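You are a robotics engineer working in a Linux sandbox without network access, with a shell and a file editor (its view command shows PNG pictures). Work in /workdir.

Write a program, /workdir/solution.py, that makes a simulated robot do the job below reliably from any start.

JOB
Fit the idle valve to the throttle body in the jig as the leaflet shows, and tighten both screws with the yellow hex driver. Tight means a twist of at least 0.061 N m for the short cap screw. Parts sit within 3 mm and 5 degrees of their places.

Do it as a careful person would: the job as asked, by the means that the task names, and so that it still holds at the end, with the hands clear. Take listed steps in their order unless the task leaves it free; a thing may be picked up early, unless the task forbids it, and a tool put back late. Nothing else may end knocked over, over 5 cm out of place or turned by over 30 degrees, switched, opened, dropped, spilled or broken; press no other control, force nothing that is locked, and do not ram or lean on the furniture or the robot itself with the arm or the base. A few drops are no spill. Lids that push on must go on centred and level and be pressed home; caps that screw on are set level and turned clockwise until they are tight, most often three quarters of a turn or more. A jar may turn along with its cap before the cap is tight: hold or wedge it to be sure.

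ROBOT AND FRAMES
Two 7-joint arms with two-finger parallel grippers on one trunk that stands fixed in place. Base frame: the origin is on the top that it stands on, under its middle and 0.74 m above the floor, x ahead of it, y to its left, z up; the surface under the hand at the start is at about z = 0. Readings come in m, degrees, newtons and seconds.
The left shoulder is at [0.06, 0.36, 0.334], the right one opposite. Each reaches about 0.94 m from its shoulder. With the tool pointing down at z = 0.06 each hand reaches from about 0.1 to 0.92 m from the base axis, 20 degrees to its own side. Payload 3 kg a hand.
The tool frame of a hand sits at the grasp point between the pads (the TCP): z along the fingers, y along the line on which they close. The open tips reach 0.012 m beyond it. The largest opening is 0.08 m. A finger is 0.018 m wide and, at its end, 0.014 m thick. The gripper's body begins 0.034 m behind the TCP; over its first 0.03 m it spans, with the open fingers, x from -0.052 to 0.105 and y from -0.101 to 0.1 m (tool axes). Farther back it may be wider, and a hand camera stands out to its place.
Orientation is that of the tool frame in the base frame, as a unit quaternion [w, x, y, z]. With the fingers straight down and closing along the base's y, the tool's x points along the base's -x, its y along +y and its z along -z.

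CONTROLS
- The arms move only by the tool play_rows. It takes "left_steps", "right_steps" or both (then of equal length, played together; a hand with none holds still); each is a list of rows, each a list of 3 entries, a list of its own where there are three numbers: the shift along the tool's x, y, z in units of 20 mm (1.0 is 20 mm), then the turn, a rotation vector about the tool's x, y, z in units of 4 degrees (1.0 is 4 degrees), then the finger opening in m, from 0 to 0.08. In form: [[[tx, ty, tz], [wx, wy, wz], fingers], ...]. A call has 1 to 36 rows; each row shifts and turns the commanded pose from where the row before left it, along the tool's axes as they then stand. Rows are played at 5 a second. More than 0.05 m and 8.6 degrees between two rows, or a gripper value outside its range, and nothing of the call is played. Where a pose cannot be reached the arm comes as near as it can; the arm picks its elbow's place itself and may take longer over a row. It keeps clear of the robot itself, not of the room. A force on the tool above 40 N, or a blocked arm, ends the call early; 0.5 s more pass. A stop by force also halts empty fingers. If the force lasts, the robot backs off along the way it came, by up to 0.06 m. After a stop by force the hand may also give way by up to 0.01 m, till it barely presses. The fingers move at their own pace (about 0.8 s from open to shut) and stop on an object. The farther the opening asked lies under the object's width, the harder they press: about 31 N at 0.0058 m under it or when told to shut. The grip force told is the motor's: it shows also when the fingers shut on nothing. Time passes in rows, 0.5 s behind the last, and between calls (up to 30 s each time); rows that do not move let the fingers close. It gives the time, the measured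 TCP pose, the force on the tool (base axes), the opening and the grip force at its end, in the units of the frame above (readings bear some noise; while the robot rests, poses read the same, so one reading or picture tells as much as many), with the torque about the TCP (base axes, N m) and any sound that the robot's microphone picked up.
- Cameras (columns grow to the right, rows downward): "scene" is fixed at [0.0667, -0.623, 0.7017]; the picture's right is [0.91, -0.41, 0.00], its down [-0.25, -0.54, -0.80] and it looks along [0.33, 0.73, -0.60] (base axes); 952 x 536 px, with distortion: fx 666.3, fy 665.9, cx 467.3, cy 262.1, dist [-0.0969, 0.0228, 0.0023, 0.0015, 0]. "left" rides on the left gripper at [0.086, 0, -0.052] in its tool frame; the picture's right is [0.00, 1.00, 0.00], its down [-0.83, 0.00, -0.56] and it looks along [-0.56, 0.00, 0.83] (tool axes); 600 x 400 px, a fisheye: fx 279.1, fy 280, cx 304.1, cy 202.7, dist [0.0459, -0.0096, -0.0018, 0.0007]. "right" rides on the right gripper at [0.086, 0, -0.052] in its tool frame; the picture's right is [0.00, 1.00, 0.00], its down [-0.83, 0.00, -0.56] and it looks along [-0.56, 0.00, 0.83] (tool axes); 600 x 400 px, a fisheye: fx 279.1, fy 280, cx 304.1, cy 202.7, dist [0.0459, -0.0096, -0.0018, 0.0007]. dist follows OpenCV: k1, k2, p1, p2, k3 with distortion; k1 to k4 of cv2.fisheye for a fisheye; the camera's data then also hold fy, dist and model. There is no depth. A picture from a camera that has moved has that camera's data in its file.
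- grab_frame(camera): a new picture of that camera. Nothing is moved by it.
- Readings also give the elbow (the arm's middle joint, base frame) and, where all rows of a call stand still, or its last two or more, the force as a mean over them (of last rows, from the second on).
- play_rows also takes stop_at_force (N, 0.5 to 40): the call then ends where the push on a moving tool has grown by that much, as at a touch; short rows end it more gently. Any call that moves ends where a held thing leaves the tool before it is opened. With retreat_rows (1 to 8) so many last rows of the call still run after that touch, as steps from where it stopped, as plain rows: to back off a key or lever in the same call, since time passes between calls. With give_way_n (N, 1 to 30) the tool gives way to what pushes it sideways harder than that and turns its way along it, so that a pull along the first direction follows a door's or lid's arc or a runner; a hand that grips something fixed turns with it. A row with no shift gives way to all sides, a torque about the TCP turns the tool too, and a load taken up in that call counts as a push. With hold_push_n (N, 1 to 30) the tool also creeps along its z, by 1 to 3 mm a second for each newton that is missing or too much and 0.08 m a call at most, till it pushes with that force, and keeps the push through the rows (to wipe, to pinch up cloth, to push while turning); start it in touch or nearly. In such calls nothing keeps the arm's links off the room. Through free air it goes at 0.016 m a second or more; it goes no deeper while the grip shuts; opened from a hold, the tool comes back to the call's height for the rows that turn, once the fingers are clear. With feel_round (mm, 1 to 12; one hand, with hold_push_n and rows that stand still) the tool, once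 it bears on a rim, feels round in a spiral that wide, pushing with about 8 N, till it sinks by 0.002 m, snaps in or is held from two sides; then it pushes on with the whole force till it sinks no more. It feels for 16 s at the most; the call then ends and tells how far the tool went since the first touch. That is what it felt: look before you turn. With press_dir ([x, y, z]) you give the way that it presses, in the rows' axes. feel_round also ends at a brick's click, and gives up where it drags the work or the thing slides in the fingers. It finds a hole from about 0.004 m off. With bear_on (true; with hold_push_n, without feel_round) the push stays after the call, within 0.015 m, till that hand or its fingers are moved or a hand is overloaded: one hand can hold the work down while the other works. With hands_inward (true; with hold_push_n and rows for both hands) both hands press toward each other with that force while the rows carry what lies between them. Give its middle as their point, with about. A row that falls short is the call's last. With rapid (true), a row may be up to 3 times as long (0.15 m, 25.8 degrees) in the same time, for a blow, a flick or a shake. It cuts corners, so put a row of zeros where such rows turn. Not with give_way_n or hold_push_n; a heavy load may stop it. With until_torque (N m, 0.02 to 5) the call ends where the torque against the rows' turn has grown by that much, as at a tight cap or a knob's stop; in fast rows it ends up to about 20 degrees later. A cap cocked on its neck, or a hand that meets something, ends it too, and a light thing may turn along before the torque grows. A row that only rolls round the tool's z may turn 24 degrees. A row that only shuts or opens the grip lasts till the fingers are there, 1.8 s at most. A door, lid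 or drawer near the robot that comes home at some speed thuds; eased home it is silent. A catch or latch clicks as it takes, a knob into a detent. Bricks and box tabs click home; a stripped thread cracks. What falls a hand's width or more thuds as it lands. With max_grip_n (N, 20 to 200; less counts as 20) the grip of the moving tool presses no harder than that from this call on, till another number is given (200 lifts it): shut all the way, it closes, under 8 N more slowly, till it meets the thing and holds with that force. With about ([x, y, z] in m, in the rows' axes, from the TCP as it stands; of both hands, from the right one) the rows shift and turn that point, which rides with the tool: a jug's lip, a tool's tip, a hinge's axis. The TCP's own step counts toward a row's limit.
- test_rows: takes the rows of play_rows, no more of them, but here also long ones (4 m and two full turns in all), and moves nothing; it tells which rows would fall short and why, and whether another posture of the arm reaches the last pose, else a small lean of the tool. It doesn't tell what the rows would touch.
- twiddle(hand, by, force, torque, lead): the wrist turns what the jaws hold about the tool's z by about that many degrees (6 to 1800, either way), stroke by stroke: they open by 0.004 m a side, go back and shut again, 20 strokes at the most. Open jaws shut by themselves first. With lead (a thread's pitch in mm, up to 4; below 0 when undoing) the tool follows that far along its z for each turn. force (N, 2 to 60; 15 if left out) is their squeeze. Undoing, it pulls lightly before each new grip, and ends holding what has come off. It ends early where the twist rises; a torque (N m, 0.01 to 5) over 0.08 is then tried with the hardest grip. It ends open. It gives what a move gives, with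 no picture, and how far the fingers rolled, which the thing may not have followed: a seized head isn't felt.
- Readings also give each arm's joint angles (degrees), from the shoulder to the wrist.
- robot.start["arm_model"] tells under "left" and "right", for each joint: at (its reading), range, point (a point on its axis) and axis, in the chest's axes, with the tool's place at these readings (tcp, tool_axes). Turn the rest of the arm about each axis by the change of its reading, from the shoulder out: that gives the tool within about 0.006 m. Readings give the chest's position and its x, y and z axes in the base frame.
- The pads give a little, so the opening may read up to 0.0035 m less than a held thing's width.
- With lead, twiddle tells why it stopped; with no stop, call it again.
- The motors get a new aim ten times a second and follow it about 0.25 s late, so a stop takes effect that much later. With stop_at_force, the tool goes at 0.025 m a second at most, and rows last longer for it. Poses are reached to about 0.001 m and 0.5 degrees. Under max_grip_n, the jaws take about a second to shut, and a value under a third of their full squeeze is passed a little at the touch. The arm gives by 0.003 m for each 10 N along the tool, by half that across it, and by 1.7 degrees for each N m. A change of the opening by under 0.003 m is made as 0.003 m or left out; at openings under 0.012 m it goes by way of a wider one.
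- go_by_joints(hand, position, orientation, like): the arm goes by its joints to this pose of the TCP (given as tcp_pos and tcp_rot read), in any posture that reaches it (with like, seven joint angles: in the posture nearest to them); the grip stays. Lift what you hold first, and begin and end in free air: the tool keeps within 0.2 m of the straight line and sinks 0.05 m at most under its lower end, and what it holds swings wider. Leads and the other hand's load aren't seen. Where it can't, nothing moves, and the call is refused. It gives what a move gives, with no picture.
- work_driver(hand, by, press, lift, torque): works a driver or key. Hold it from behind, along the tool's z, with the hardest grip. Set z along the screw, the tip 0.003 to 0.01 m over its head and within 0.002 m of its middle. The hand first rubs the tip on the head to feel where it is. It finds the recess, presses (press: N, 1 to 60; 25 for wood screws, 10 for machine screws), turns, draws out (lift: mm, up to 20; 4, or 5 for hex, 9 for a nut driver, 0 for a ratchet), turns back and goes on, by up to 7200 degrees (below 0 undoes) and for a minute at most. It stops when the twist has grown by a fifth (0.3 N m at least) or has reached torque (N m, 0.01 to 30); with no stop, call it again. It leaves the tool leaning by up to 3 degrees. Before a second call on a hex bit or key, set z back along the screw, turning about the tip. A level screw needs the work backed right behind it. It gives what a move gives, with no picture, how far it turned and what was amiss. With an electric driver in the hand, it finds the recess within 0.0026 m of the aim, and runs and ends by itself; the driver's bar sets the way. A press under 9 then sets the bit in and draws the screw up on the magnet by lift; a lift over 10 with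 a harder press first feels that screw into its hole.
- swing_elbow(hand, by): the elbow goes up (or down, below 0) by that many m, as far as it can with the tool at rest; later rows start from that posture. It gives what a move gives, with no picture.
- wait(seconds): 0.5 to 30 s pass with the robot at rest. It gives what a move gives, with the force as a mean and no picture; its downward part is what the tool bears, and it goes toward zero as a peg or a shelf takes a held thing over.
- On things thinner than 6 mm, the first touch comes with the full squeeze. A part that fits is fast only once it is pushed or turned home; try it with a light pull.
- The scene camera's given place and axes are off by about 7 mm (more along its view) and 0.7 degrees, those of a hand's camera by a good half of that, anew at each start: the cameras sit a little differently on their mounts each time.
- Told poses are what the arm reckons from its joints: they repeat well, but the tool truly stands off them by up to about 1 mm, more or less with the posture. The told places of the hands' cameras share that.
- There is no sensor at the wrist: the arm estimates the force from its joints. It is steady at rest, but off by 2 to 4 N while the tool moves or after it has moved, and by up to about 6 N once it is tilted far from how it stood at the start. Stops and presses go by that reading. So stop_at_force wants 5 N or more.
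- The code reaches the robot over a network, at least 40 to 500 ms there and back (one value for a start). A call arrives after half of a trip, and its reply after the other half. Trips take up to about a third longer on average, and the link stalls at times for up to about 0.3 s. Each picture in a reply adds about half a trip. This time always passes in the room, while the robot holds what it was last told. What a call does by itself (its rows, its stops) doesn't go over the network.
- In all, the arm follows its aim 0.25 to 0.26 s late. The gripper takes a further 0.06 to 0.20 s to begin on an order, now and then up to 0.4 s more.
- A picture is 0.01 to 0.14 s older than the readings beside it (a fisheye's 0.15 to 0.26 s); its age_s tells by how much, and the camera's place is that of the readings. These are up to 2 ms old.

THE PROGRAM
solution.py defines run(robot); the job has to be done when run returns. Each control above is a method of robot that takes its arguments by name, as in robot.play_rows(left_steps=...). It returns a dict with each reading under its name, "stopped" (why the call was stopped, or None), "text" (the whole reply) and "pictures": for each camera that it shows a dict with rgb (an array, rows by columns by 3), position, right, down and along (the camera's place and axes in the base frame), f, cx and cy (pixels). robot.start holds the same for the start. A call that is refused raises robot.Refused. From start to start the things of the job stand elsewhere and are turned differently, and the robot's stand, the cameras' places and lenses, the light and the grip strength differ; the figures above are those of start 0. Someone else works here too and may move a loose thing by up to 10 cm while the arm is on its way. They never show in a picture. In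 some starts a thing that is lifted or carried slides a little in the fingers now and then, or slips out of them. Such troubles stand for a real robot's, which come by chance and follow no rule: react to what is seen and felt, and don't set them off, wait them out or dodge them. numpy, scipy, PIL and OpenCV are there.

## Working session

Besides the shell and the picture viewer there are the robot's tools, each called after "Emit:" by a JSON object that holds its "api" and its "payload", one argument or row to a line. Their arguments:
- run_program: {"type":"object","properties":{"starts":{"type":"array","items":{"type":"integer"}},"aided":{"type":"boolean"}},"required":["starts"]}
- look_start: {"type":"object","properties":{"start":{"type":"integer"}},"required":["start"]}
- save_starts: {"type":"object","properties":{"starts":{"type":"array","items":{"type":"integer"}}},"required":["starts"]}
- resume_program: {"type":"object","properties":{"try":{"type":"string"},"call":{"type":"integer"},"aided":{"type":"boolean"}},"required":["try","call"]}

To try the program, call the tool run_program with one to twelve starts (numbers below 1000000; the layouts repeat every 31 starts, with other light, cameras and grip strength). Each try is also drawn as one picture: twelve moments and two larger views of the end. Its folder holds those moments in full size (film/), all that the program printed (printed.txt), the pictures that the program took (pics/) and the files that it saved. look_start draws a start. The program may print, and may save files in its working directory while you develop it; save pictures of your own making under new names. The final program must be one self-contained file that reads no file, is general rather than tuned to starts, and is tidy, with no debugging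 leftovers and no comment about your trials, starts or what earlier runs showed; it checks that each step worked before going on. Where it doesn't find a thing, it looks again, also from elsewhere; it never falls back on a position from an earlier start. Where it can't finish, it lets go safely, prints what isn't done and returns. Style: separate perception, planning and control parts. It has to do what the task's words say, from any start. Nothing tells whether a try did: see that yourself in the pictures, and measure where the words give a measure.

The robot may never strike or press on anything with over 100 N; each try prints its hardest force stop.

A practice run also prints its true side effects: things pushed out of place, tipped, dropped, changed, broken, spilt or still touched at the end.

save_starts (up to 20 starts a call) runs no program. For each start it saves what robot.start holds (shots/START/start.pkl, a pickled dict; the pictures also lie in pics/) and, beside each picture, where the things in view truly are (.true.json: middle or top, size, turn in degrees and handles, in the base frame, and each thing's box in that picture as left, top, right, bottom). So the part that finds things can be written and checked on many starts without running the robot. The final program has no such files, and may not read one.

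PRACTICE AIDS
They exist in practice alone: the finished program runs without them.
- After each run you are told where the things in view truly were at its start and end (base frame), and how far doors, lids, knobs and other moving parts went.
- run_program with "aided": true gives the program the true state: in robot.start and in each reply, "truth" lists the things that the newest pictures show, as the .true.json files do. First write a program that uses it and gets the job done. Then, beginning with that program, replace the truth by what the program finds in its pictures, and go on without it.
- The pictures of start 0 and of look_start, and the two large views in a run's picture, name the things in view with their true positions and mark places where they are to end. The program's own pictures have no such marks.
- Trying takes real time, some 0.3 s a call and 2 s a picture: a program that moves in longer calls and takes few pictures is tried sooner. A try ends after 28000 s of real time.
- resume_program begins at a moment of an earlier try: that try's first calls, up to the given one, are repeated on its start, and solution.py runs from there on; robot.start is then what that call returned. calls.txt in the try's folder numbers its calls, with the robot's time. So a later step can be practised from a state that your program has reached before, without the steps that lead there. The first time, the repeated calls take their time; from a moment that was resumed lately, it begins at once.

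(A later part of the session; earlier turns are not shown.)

```bash
cd /workdir; ls; ls src w; cat src/a_geometry.py src/b_models.py
```

```text
pics
runs
shots
solution.py
src
start0
w
src:
a_geometry.py
b_models.py
d_planning.py
e_control.py

w:
X16.npy
X45left.npy
X45right.npy
X52left.npy
X52right.npy
a.jpg
a.png
b.jpg
ba.py
base.py
e1.py
e10.py
e11.py
e2.py
e3.py
e4.py
e5.py
e6.py
e7.py
e8.py
e9.py
list.py
m0.jpg
m1.jpg
m2.jpg
m3.jpg
mont.py
ov.py
pm.py
show.py
t1.py
t2.py
t3.py
t4.py
t5.py
tools.py
tp.py
vis0.py
"""Fit the idle valve to the throttle body in the jig and tighten both screws.

The order is the leaflet's: slide, stepper motor, retaining plate, two screws, hex driver.

Parts of the program: geometry, models, perception, planning, control, and the job itself.
Lengths are in metres (shapes are drawn in millimetres); poses are 4 x 4 matrices.
"""
import copy
import functools
import itertools
from dataclasses import dataclass

import cv2
import numpy as np
from scipy.optimize import least_squares
from scipy.spatial.transform import Rotation

# ======================================================================================
# Geometry
# ======================================================================================

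MM = 0.001
X, Y, Z = np.eye(3)


def unit(vector):
    return vector / np.linalg.norm(vector, axis=-1, keepdims=True)


def heading(degrees):
    """The level unit vector that lies so many degrees to the left of x."""
    return np.array([np.cos(np.radians(degrees)), np.sin(np.radians(degrees)), 0.0])


def frame(axes=np.eye(3), at=(0, 0, 0)):
    pose = np.eye(4)
    pose[:3, :3], pose[:3, 3] = axes, at
    return pose


def shift(vector):
    return frame(at=vector)


def turn(axis, degrees):
    return twist(np.r_[0, 0, 0, np.radians(degrees) * axis])


def twist(change):
    """The pose made of a shift and a rotation vector, six numbers in all."""
    return frame(cv2.Rodrigues(np.asarray(change[3:], float))[0], change[:3])


def difference(start, end):
    """The six numbers for which start @ twist(numbers) is end."""
    step = inverse(start) @ end
    return np.r_[step[:3, 3], Rotation.from_matrix(step[:3, :3]).as_rotvec()]


def inverse(pose):
    return frame(pose[:3, :3].T, -pose[:3, :3].T @ pose[:3, 3])


def apply(pose, points):
    """Points carried by a pose, or by each of a stack of poses."""
    if pose.ndim == 2:
        return points @ pose[:3, :3].T + pose[:3, 3]
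    return points @ pose[:, :3, :3].transpose(0, 2, 1) + pose[:, None, :3, 3]


def aligned(axis, at, side=X):
    """A pose with its z along axis and its x as near to side as can be."""
    axis = unit(axis)
    if abs(axis @ unit(side)) > 0.99:
        side = np.roll(axis, 1) * [1, -1, 1]
    across = unit(np.cross(axis, side))
    return frame(np.column_stack([np.cross(across, axis), across, axis]), at)


def apart(one, other):
    """The distance between the origins of two poses."""
    return np.linalg.norm(one[:3, 3] - other[:3, 3])


def angle(one, other):
    """The angle between two directions, in degrees."""
    return np.degrees(np.arccos(np.clip(unit(one) @ unit(other), -1, 1)))


class Solid:
    """A convex prism: an anticlockwise polygon drawn out along z, and then placed."""

    def __init__(self, polygon, low, high, colour=None, pose=np.eye(4)):
        self.polygon, self.low, self.high = np.asarray(polygon, float), low, high
        self.colour, self.pose = colour, pose
        self.sides = np.roll(self.polygon, -1, 0) - self.polygon
        self.outward = unit(np.column_stack([self.sides[:, 1], -self.sides[:, 0], 0 * self.sides[:, 0]]))
        self.corners = apply(pose, np.vstack([self._level(self.polygon, low), self._level(self.polygon, high)]))
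        self.normals = np.vstack([self.outward, -Z, Z]) @ pose[:3, :3].T
        self.offsets = (self.corners @ self.normals.T).max(0)
        self.bounds = self.corners.min(0), self.corners.max(0)

    @staticmethod
    def _level(points, height):
        return np.column_stack([points, np.full(len(points), height)])

    def _rim(self, spacing):
        """Evenly spread points round the polygon, and the side that each lies on."""
        lengths = np.linalg.norm(self.sides, axis=1)
        ends = np.cumsum(lengths)
        count = max(8, int(ends[-1] / spacing))
        runs = (np.arange(count) + 0.5) * ends[-1] / count
        side = np.searchsorted(ends, runs)
        return self.polygon[side] + self.sides[side] * (1 - (ends[side] - runs) / lengths[side])[:, None], side

    def _heights(self, spacing):
        count = int(round((self.high - self.low) / spacing))
        return self.low + (np.arange(count) + 0.5) * (self.high - self.low) / max(count, 1)

    def edges(self, spacing):
        """Points on the edges, each with its tangent and the normals of the two faces that meet there."""
        rim, side = self._rim(spacing)
        along, same = self._level(unit(self.sides), 0)[side], np.ones((len(rim), 1))
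        rows = [(self._level(rim, self.high), along, self.outward[side], same * Z)]
        if self.high - self.low > 0.1 * MM:
            rows.append((self._level(rim, self.low), along, self.outward[side], same * -Z))
        rows += [(self._level(self.polygon, height), np.tile(Z, (len(self.polygon), 1)), self.outward,
                  np.roll(self.outward, 1, 0)) for height in self._heights(spacing)]
        points, *directions = map(np.vstack, zip(*rows))
        return np.stack([apply(self.pose, points)] + [d @ self.pose[:3, :3].T for d in directions], 1)

    def skin(self, spacing):
        """Points on the faces, each with its normal."""
        rim, side = self._rim(spacing)
        middle = self.polygon.mean(0)
        rings = max(1, int(round(np.linalg.norm(rim - middle, axis=1).min() / spacing)))
        cap = np.vstack([(middle + (rim - middle) * ring / (rings + 0.5))[::int(round(rings / ring))]
                         for ring in range(1, rings + 1)])
        rows = [(self._level(cap, height), np.tile(way, (len(cap), 1)))
                for height, way in ((self.low, -Z), (self.high, Z))]
        rows += [(self._level(rim, height), self.outward[side]) for height in self._heights(spacing)]
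        points, normals = map(np.vstack, zip(*rows))
        return np.stack([apply(self.pose, points), normals @ self.pose[:3, :3].T], 1)

    def shell(self, spacing):
        """Points all over the solid, corners and edges included."""
        smooth = len(self.polygon) > 8
        edges = self.edges(spacing)
        edges = edges[(edges[:, 2] * edges[:, 3]).sum(1) < 0.8]
        return np.vstack([self.skin(spacing)[:, 0], edges[:, 0], self.corners[:0 if smooth else None]])

    def distance(self, points):
        """How far points lie outside (below 0: inside); never more than the true distance."""
        return (points @ self.normals.T - self.offsets).max(-1)

    def hides(self, points, eye):
        """Whether the solid stands between the eye and each point."""
        height = points @ self.normals.T - self.offsets + 0.01 * MM
        slope = (eye - points) @ self.normals.T
        crossing = -height / np.where(np.abs(slope) < 1e-12, 1e-12, slope)
        enters = np.where(slope < 0, crossing, 0).max(1).clip(0)
        leaves = np.where(slope >= 0, crossing, 1).min(1).clip(None, 1)
        return (leaves - enters) * np.linalg.norm(eye - points, axis=1) > 0.01 * MM


def circle(radius, x=0, y=0, corners=32):
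    angles = np.arange(corners) * 2 * np.pi / corners
    return np.column_stack([x + radius * np.cos(angles), y + radius * np.sin(angles)]) * MM


def box(xs, ys, zs, colour=None):
    (x0, x1), (y0, y1) = sorted(xs), sorted(ys)
    return Solid(np.array([[x0, y0], [x1, y0], [x1, y1], [x0, y1]]) * MM, zs[0] * MM, zs[1] * MM, colour)


def rod(radius, span, colour=None, at=(0, 0, 0), axis=Z, corners=32):
    """A cylinder that runs over span along an axis through at."""
    return Solid(circle(radius, corners=corners), span[0] * MM, span[1] * MM, colour, aligned(axis, np.array(at) * MM))


def hole(radius, at, colour="hole", axis=Z):
    """The mouth of a hole, drawn as a thin disc on its face."""
    return rod(radius, (-0.02, 0.04), colour, at, axis)


class Thing:
    """Solids that move together. Edge and skin points are spaced by grain."""

    def __init__(self, name, solids, grain=4 * MM):
        self.name, self.solids, self.grain, self.pose = name, solids, grain, np.eye(4)
        corners = np.vstack([solid.corners for solid in solids])
        self.bounds = corners.min(0), corners.max(0)
        self._samples = {}

    def at(self, pose):
        placed = copy.copy(self)
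        placed.pose = pose
        return placed

    @property
    def corners(self):
        return apply(self.pose, np.vstack([solid.corners for solid in self.solids]))

    @property
    def middle(self):
        return apply(self.pose, np.mean(self.bounds, axis=0))

    def _sampled(self, kind, spacing):
        """The samples of one kind from all solids, and the colour of the solid that each is from."""
        if (kind, spacing) not in self._samples:
            parts = [getattr(solid, kind)(spacing) for solid in self.solids]
            colours = np.repeat([solid.colour or "" for solid in self.solids], [len(part) for part in parts])
            self._samples[kind, spacing] = np.concatenate(parts), colours
        return self._samples[kind, spacing]

    def shell(self, spacing):
        return apply(self.pose, self._sampled("shell", spacing)[0])

    def outline(self, eye):
        """Points and tangents, in its own frame, of the edges of its coloured solids that the eye sees."""
        eye = apply(inverse(self.pose), eye)
        edges, colours = self._sampled("edges", self.grain)
        points, tangents, one, other = edges.transpose(1, 0, 2)
        front = [((eye - points) * normal).sum(1) > 0 for normal in (one, other)]
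        crease = front[0] & front[1] & ((one * other).sum(1) < 0.8)
        keep = np.flatnonzero(((front[0] != front[1]) | crease) & (colours != ""))
        keep = keep[~self._hides(points[keep], eye)]
        return points[keep], tangents[keep]

    def patches(self, eye):
        """Points, in its own frame, on the coloured faces that the eye sees well, and their colours."""
        eye = apply(inverse(self.pose), eye)
        skin, colours = self._sampled("skin", self.grain)
        keep = np.flatnonzero(((unit(eye - skin[:, 0]) * skin[:, 1]).sum(1) > 0.45) & (colours != ""))
        keep = keep[~self._hides(skin[keep, 0], eye)]
        return skin[keep, 0], colours[keep]

    def _hides(self, points, eye):
        hidden = np.zeros(len(points), bool)
        slope = np.where(np.abs(eye - points) < 1e-12, 1e-12, eye - points)

        def crossing(bounds, among):
            ends = [(bound - points[among]) / slope[among] for bound in bounds]
            return among[np.minimum(*ends).max(1).clip(0) < np.maximum(*ends).min(1).clip(None, 1)]

        near = crossing(self.bounds, np.arange(len(points)))
        for solid in self.solids if len(near) else ():
            among = crossing(solid.bounds, near[~hidden[near]])
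            hidden[among] = solid.hides(points[among], eye)
        return hidden

    def hides(self, points, eye):
        back = inverse(self.pose)
        return self._hides(apply(back, points), apply(back, eye))

    def distance(self, points, reach):
        """How far points lie from it; distances beyond reach are given as reach."""
        points = apply(inverse(self.pose), points)
        distances = np.full(len(points), float(reach))

        def within(bounds, among):
            for k in (2, 1, 0):
                among = among[(points[among, k] > bounds[0][k] - reach) & (points[among, k] < bounds[1][k] + reach)]
            return among

        near = within(self.bounds, np.arange(len(points)))
        for solid in self.solids if len(near) else ():
            among = within(solid.bounds, near)
            distances[among] = np.minimum(distances[among], solid.distance(points[among]))
        return distances


# ======================================================================================
# Models: the parts, the fixtures and the hand. Solids with a colour are looked for in
# pictures; those without one are only kept clear of.
# ======================================================================================

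def lozenge():
    points = np.vstack([circle(18.5, corners=64), circle(9, 24), circle(9, -24)]).astype(np.float32)
    return cv2.convexHull(points)[:, 0]


# Each part has its origin at its lower end and its z upward, as it stands when fitted.
SLIDE = Thing("slide", [rod(8, (0, 24), "brass"), hole(3, (0, 0, 24))], 1.5 * MM)
MOTOR = Thing("motor", [rod(2.25, (0, 8), "metal"), rod(7.5, (8, 16), "black"), rod(15.5, (16, 19), "metal"),
                        rod(11, (19, 44), "brass"), rod(9, (44, 60), "black")], 2 * MM)
PLATE = Thing("plate", [Solid(lozenge(), 0, 4 * MM, "black"), hole(11.6, (0, 0, 4), "any"),
                        hole(2.7, (24, 0, 4), "any"), hole(2.7, (-24, 0, 4), "any")], 2 * MM)
SCREW = Thing("screw", [rod(2.5, (0, 16), "steel"), rod(4.25, (16, 21), "steel")], 1.2 * MM)
DRIVER = Thing("driver", [rod(2.2, (0, 50), "black"), rod(9, (50, 60), "black"),
                          rod(15.5, (60, 148), "yellow", corners=6), rod(8.5, (148, 152), "black")], 3 * MM)

# The fixtures are bolted down in one pattern. Its origin lies on the table, under the valve's bore.
BOSS_TOP, POST_TOP, POST_Y = 101.5, 105.4, 24.1
JIG = Thing("jig", [
    box((-50.3, 63.7), (-85, 85), (0, 12), "base"),
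    *[rod(6.4, (12, 13), "metal", (x, y, 0)) for x in (-41, 56) for y in (-76.2, 76.2)],
    *[rod(5, (13, 18), None, (x, y, 0), corners=8) for x in (-41, 56) for y in (-76.2, 76.2)],
    box((34, 49), (-35, 35), (12, 72), "any"),
    box((27, 34), (-31, 31), (16, 74)),
    rod(24, (-25, 27), None, (0, 0, 46), X, 16), rod(20, (-41, -25), None, (0, 0, 46), X, 16),
    rod(9, (-31, 39), None, (-10, 0, 46), Y, 12), rod(18.5, (39, 47), None, (-10, 0, 46), Y, 16),
    rod(5, (47, 51), None, (-10, 0, 46), Y, 8),
    box((-26, 6), (-44, -30), (34, 58)), box((-40, -26), (-43, -31), (39, 52)),
    rod(16.1, (62, BOSS_TOP), "metal"), hole(8.2, (0, 0, BOSS_TOP)),
    *[rod(6.6, (50, POST_TOP), "metal", (0, y, 0)) for y in (-POST_Y, POST_Y)],
    *[hole(2.45, (0, y, POST_TOP)) for y in (-POST_Y, POST_Y)],
], 2.5 * MM)
HOLDERS = Thing("holders", [
    box((7, 53), (148, 292), (0, 3), "metal"), box((7, 53), (164.5, 275.5), (3, 21), "metal"),
    hole(8.3, (30, 185, 21)), hole(8.3, (30, 255, 21)),
    box((-94, -46), (152, 248), (0, 3), "metal"),
    box((-90, -50), (181, 186), (3, 14), "metal"), box((-90, -50), (214, 219), (3, 14), "metal"),
    box((-90, -50), (-252, -148), (0, 3), "metal"), box((-90, -50), (-236.5, -163.5), (3, 20), "metal"),
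    box((20, 60), (-291, -229), (0, 3), "metal"), box((20, 60), (-275, -245), (3, 50), "metal"),
])

# The leaflet leans back along its x from its lower edge, whose middle is its origin.
LEAFLET = Thing("leaflet", [Solid(np.array([[0, 0], [193, 0], [193, 265], [186, 265]]) * MM, -210 * MM, 210 * MM,
                                  "any", turn(X, 90))], 8 * MM)
TABLE = Thing("table", [box((-1500, 1500), (-1500, 1500), (-300, 0))])
MAST = Thing("mast", [rod(50, (0, 1000), corners=12), box((-90, 85), (-50, 50), (0, 30))])
LOW_AIR = Thing("low air", [box((100, 1000), (-900, 900), (0, 275))])

SIDES = ("left", "right")
CAMERA = aligned(np.array([-0.5627, 0, 0.8266]), (0.086, 0, -0.052), Y)
WIDE_OPEN = 0.08
PAD_END = 0.012
PALM = Thing("palm", [
    box((-22, 22), (-101, 101), (-60, -34)), box((-32, 32), (-101, 101), (-100, -55)),
    box((-52, -22), (-17, 17), (-85, -42)), box((67, 105), (-15, 15), (-81, -48)),
    box((30, 80), (-10, 10), (-105, -65)), rod(45, (-160, -100), corners=12),
    rod(30, (-147, -103), at=(42, 42, 0), corners=12),
])


@functools.lru_cache(maxsize=None)
def fingers(opening):
    half = opening / 2 / MM
    return Thing("fingers", [solid for way in (-1, 1) for solid in (
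        box((-9, 9), (way * half, way * (half + 14)), (-7, PAD_END / MM)),
        box((-10.5, 10.5), (way * (half + 4), way * (half + 19)), (-15, -7)),
        box((-10.5, 10.5), (way * (half + 4), way * (half + 26)), (-34, -15)))])


def limb(start, end, radius):
    """A stretch of an arm, with some room to spare at both ends."""
    length = np.linalg.norm(end - start)
    return Solid(circle(radius / MM, corners=12), -0.7 * radius, length + 0.7 * radius, None, aligned(end - start, start))
```

```bash
cd /workdir; cat src/d_planning.py src/e_control.py
```

```text
# ======================================================================================
# Planning: postures, collision checks and routes
# ======================================================================================

ROOM = 0.03             # clearances beyond this count alike
TRAVEL_MARGIN = 0.015
LIMIT_MARGIN = np.radians(7)


class Chain:
    """The kinematics and the bulk of one arm. Postures are joint angles in radians."""

    EASY = np.radians([0, 10, 0, 120, 0, 65, -45])
    STRAIN = np.array([0.3, 0.6, 0.8, 0.2, 0.35, 0.4, 0.15])

    def __init__(self, model, chest):
        self.reference = np.radians(model["at"])
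        self.low, self.high = np.radians(model["range"]).T + [[LIMIT_MARGIN], [-LIMIT_MARGIN]]
        self.points = apply(chest, np.array(model["point"]))
        self.axes = unit(np.array(model["axis"]) @ chest[:3, :3].T)
        self.tool = chest @ frame(np.array(model["tool_axes"]).T, model["tcp"])
        self.generators = np.zeros((7, 4, 4))
        self.generators[:, :3, :3] = np.cross(np.eye(3), self.axes[:, None])
        self.generators[:, :3, 3] = np.cross(self.points, self.axes)
        self.limbs = self._limbs()
        shoulder = self.points[1]
        self.pedestal = Thing("pedestal", [limb(shoulder * [1, 1, 0], shoulder + 0.04 * Z, 0.11)])

    def _limbs(self):
        """Stretches of the arm: the joint that each rides on, its two ends and its radius."""
        shoulder, upper, elbow, wrist, flange = self.points[[1, 2, 3, 5, 6]]
        back = self.axes[4] * np.sign(self.axes[4] @ (elbow - wrist))
        knuckle = flange + self.axes[6] * (self.axes[6] @ (wrist - flange))
        return [(2, (shoulder + upper) / 2, upper, 0.07),
                (2, elbow - 0.05 * self.axes[3], elbow + 0.05 * self.axes[3], 0.07),
                (4, wrist + 0.384 * back, wrist + 0.2 * back, 0.065),
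                (4, wrist + 0.2 * back, wrist + 0.08 * back, 0.08),
                (4, wrist - 0.07 * self.axes[5], wrist + 0.07 * self.axes[5], 0.06),
                (5, wrist, knuckle + 0.03 * unit(knuckle - flange), 0.06),
                (5, knuckle, (knuckle + flange) / 2, 0.052)]

    def links(self, postures):
        """For each joint, how the link behind it has moved from the reference posture."""
        moved, links = np.eye(4), []
        for generator, change in zip(self.generators, (np.atleast_2d(postures) - self.reference).T):
            change = change[:, None, None]
            moved = moved @ (np.eye(4) + np.sin(change) * generator + (1 - np.cos(change)) * (generator @ generator))
            links.append(moved)
        return links

    def tools(self, postures):
        return self.links(postures)[-1] @ self.tool

    def spheres(self, postures):
        """Centres (postures by spheres by 3) and radii of spheres that cover the arm."""
        links, shares = self.links(postures), np.linspace(0, 1, 4)[:, None]
        centres = [apply(links[joint], start + shares * (end - start)) for joint, start, end, _ in self.limbs]
        return np.concatenate(centres, 1), np.repeat([radius for *_, radius in self.limbs], len(shares))

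    def body(self, posture):
        links = self.links(posture)
        return Thing("arm", [limb(*apply(links[joint][0], np.array([start, end])), radius)
                             for joint, start, end, radius in self.limbs])

    def solve(self, goals, seeds, rounds=40):
        """Postures near the seeds that reach the goals, and which of them do."""
        postures = seeds.copy()
        for step in range(rounds):
            links = self.links(postures)
            tools = links[-1] @ self.tool
            spin = np.cross(tools[:, :3, :3], goals[:, :3, :3], axis=1).sum(2) / 2
            size = np.linalg.norm(spin, axis=1, keepdims=True) + 1e-12
            cosine = ((tools[:, :3, :3] * goals[:, :3, :3]).sum((1, 2))[:, None] - 1) / 2
            error = np.hstack([goals[:, :3, 3] - tools[:, :3, 3], 0.3 * spin / size * np.arctan2(size, cosine)])
            axes = np.stack([link[:, :3, :3] @ axis for link, axis in zip(links, self.axes)], 1)
            points = np.concatenate([apply(link, point[None]) for link, point in zip(links, self.points)], 1)
            jacobian = np.concatenate([np.cross(axes, tools[:, None, :3, 3] - points), 0.3 * axes], 2)
            ease = np.clip(np.minimum(postures - self.low, self.high - postures) / 0.3, 0.05, 1)[:, :, None]
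            pull = (0.15 if step < rounds - 10 else 0) * (seeds - postures)[:, :, None]
            forward = jacobian.transpose(0, 2, 1)
            effort = np.linalg.solve(forward @ (ease * jacobian) + 3e-4 * np.eye(6), error[:, :, None] - forward @ pull)
            change = (pull + ease * jacobian @ effort)[:, :, 0]
            change /= np.maximum(1, np.abs(change).max(1, keepdims=True) / 0.35)
            postures = np.clip(postures + change, self.low, self.high)
        return postures, (np.linalg.norm(error, axis=1) < MM) & (postures[:, 3] > np.radians(35))

    def seeds(self, goal):
        """Postures to start from, with the elbow and the hand turned in different ways."""
        outward = apply(goal, -0.2 * Z) - self.points[0]
        seeds = []
        for swing, roll in itertools.product((-55, 0, 55), (-105, 0, 105)):
            seed = self.EASY + np.radians([0, 0, swing, 0, 0, 0, roll])
            seed[0] = self.axes[0, 2] * np.arctan2(outward[1], outward[0]) - 0.8 * seed[2]
            seeds.append(seed)
        return seeds

    def strain(self, postures):
        spare = np.minimum(postures - self.low, self.high - postures)
        return ((postures - self.EASY) ** 2 @ self.STRAIN) + np.exp(-spare / 0.12).sum(-1)


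@dataclass
class Hand:
    """What the planner has to know of an arm: its posture, its opening and what it holds."""
    side: str
    posture: np.ndarray
    opening: float
    load: Thing = None      # placed in the tool's frame


class Planner:
    def __init__(self, start):
        chest = frame(np.array(start["chest axes"]).T, start["chest position"])
        self.chains = {side: Chain(start["arm_model"][side], chest) for side in SIDES}
        self.random = np.random.default_rng(0)

    def bulk(self, hand):
        """An arm as things in the room."""
        chain = self.chains[hand.side]
        tool = chain.tools(hand.posture)[0]
        things = [chain.body(hand.posture), PALM.at(tool), fingers(round(hand.opening, 3)).at(tool)]
        return things + ([hand.load.at(tool @ hand.load.pose)] if hand.load else [])

    @staticmethod
    def _gap(points, radii, things):
        """For each row of points, the least room between the spheres round them and the things."""
        flat, radii = points.reshape(-1, 3), np.broadcast_to(radii, points.shape[:2])
        gaps = np.min([thing.distance(flat, ROOM + radii.max()) for thing in things], 0)
        return np.minimum((gaps.reshape(radii.shape) - radii).min(1), ROOM)

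    def hand_room(self, poses, opening, things, load=None, fine=True):
        """The clearance of a hand at each pose. The palm counts as 3 mm larger than it is."""
        parts = [(fingers(round(opening, 3)).shell((4 if fine else 12) * MM), 0),
                 (PALM.shell((11 if fine else 22) * MM), 3 * MM)]
        if load:
            parts.append((load.shell(8 * MM), 0))
        points = np.vstack([points for points, _ in parts])
        radii = np.concatenate([np.full(len(points), radius) for points, radius in parts])
        poses = np.asarray(poses)
        return np.concatenate([self._gap(apply(poses[k:k + 100], points), radii, things)
                               for k in range(0, len(poses), 100)])

    def arm_room(self, side, postures, things):
        chain = self.chains[side]
        centres, radii = chain.spheres(postures)
        return np.minimum(self._gap(centres, radii, [thing for thing in things if thing is not chain.pedestal]),
                          self._gap(centres[:, 12:], radii[12:], [chain.pedestal]))

    def postures(self, hand, stages, things, allowed=None):
        """For each list of poses, the best posture at the first one from which the arm gets to all.

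        Gives the postures and their costs, which are infinite where there is none.
        """
        chain, stages = self.chains[hand.side], np.asarray(stages)
        seeds = np.array([chain.seeds(poses[0]) + [hand.posture] for poses in stages])
        goals = np.repeat(stages, seeds.shape[1], axis=0)
        first, good = chain.solve(goals[:, 0], seeds.reshape(-1, 7))
        if allowed:
            good &= allowed(first)
        costs = 0.3 * np.abs(first - hand.posture).max(1)
        postures = first.copy()
        for stage in range(stages.shape[1]):
            alive = np.flatnonzero(good)
            if not len(alive):
                break
            if stage:
                postures[alive], good[alive] = chain.solve(goals[alive, stage], postures[alive], rounds=14)
            room = self.arm_room(hand.side, postures[alive], things)
            good[alive] &= room > 0
            costs[alive] += (chain.strain(postures[alive]) + 1 - room / ROOM) / stages.shape[1]
        costs = np.where(good, costs, np.inf).reshape(len(stages), -1)
        return first.reshape(seeds.shape)[np.arange(len(stages)), costs.argmin(1)], costs.min(1)

    def route(self, hand, goal, things):
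        """Postures that lead to the goal with straight, free joint moves between them, or None."""
        chain, start = self.chains[hand.side], hand.posture

        def room(postures):
            return np.minimum(self.hand_room(chain.tools(postures), hand.opening, things, hand.load, fine=False),
                              self.arm_room(hand.side, postures, things) + TRAVEL_MARGIN / 2)

        ends = np.array([start, goal])
        room_at_ends = room(ends) - 2 * MM

        def free(one, other):
            path = np.linspace(one, other, 2 + int(np.abs(other - one).max() / np.radians(1.5)))
            wanted = (room_at_ends + 0.03 * np.abs(path[:, None] - ends).max(2)).min(1).clip(None, TRAVEL_MARGIN)
            return all((room(path[part]) >= wanted[part]).all() for part in (slice(None, None, 6), slice(None)))

        if free(start, goal):
            return [goal]
        trees = [[[start]], [[goal]]]
        for attempt in range(400):
            grown, other = trees[attempt % 2], trees[1 - attempt % 2]
            sample = start + self.random.random() * (goal - start) + self.random.normal(0, 0.25 + attempt / 400, 7)
            branch = min(grown, key=lambda path: np.linalg.norm(path[-1] - sample))
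            step = sample - branch[-1]
            node = np.clip(branch[-1] + step * min(1, 0.8 / np.abs(step).max()), chain.low, chain.high)
            if not free(branch[-1], node):
                continue
            grown.append(branch + [node])
            twig = min(other, key=lambda path: np.linalg.norm(path[-1] - node))
            if free(node, twig[-1]):
                path = grown[-1] + twig[::-1]
                return self._shortened(path[::-1] if attempt % 2 else path, free)[1:]
        return None

    @staticmethod
    def _shortened(path, free):
        kept, place = [path[0]], 0
        while place < len(path) - 1:
            place = next(k for k in range(len(path) - 1, place, -1) if k == place + 1 or free(path[place], path[k]))
            kept.append(path[place])
        return kept

    def hops(self, side, start, route):
        """A route cut into joint moves in which the tool keeps close to a straight line."""
        chain, hops = self.chains[side], []
        for one, other in zip([start] + route, route):
            for count in range(1, 9):
                path = np.linspace(one, other, 2 * count + 1)
                places = chain.tools(path)[:, :3, 3]
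                if np.linalg.norm(places[1::2] - (places[:-1:2] + places[2::2]) / 2, axis=1).max() < 0.04:
                    break
            hops += list(path[2::2])
        return hops


# ======================================================================================
# Control
# ======================================================================================

class Setback(Exception):
    """A step did not go as planned. It may be tried again."""


class Slipped(Setback):
    """The held thing has left the fingers."""


class Link:
    """The line to the robot. It keeps the newest readings."""

    def __init__(self, robot):
        self.robot, self.readings = robot, robot.start

    def call(self, control, **arguments):
        try:
            self.readings = getattr(self.robot, control)(**arguments)
        except self.robot.Refused as refusal:
            raise Setback(f"{control} was refused: {refusal}") from refusal
        return self.readings["stopped"] or ""

    def picture(self, camera):
        return self.robot.grab_frame(camera=camera)["pictures"][camera]


class Arm:
    """Moves one arm. Small steps vanish in the readings' noise, so it keeps the commanded pose itself."""

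    ROWS_PER_CALL = 36

    def __init__(self, link, side):
        self.link, self.side = link, side
        self.aim = self.pose
        self.opening = min(self.gap, WIDE_OPEN)
        self.load = None

    def _reading(self, name):
        return np.array(self.link.readings[f"{self.side}_{name}"])

    @property
    def pose(self):
        return frame(Rotation.from_quat(np.roll(self._reading("tcp_rot"), -1)).as_matrix(), self._reading("tcp_pos"))

    @property
    def gap(self):
        return float(self._reading("finger_gap"))

    @property
    def twisting(self):
        """The torque that resists a clockwise turn about the tool's z."""
        return -self._reading("wrist_torque") @ self.pose[:3, 2]

    @property
    def hand(self):
        return Hand(self.side, np.radians(self._reading("joint angles")), self.gap, self.load)

    def _judge(self, stopped):
        """Raise for the stops that were not asked for."""
        if "left the tool" in stopped:
            self.aim, self.load = self.pose, None
            raise Slipped("it slipped out of the fingers")
        if stopped and "asked" not in stopped:
            self.aim = self.pose
            raise Setback(stopped)

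    def hop(self, pose, posture):
        """Go to a pose by a straight joint move."""
        stopped = self.link.call("go_by_joints", hand=self.side, position=pose[:3, 3].tolist(),
                                 orientation=np.roll(Rotation.from_matrix(pose[:3, :3]).as_quat(), 1).tolist(),
                                 like=np.degrees(posture).tolist())
        self.aim = pose
        self._judge(stopped)

    def _row(self, goal):
        """The row that takes the aim to goal, rounded as the robot rounds it."""
        change = difference(self.aim, goal)
        move, spin = np.round(change[:3], 4), np.round(np.degrees(change[3:]), 2)
        self.aim = self.aim @ twist(np.r_[move, np.radians(spin)])
        return [(move / 0.02).tolist(), (spin / 4).tolist(), self.opening]

    def _rows(self, goal, pace):
        start = self.aim
        change = difference(start, goal)
        count = int(max(np.linalg.norm(change[:3]) / pace, np.degrees(np.linalg.norm(change[3:])) / 6)) + 1
        return [self._row(start @ twist(change * k / count)) for k in range(1, count + 1)]

    def _pause(self, rows):
        return [[[0, 0, 0], [0, 0, 0], self.opening]] * rows

    def _play(self, rows, **options):
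        for first in range(0, len(rows), self.ROWS_PER_CALL):
            steps = {f"{self.side}_steps": rows[first:first + self.ROWS_PER_CALL]}
            stopped = self.link.call("play_rows", **steps, **options)
            self._judge(stopped)
            if stopped:
                return True
        return False

    def _check_arrival(self):
        if apart(self.pose, self.aim) > 6 * MM:
            self.aim = self.pose
            raise Setback(f"the {self.side} hand fell short of its aim")

    def move(self, *poses, pace=0.015):
        """Go through the poses in straight lines, by so many metres a row, and come to rest."""
        self._play([row for pose in poses for row in self._rows(pose, pace) + self._pause(1)])
        self._check_arrival()

    def feel(self, goal, force=6, pace=MM):
        """Go slowly toward goal till something is met. Gives the distance that was left."""
        start = self.aim
        way = unit(goal[:3, 3] - start[:3, 3])
        if self._play(self._rows(goal, pace) + self._pause(1), stop_at_force=force):
            self.aim = shift(way * (way @ (self.pose[:3, 3] - start[:3, 3]))) @ start
        return way @ (goal[:3, 3] - self.pose[:3, 3])

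    def grip(self, opening):
        self.opening = float(opening)
        self._play(self._pause(1))

    def roll(self, degrees, pace=24, **options):
        """Turn about the tool's z, clockwise as seen from behind. Tells whether a torque ended it."""
        start, count = self.aim, int(abs(degrees) / (pace - 0.1)) + 1
        rows = [self._row(start @ turn(Z, degrees * k / count)) for k in range(1, count + 1)]
        stopped = self._play(rows, **options)
        if stopped:
            self.aim = self.pose
        elif options:
            self.aim = self.aim @ shift(difference(self.aim, self.pose)[2] * Z)
        return stopped
```

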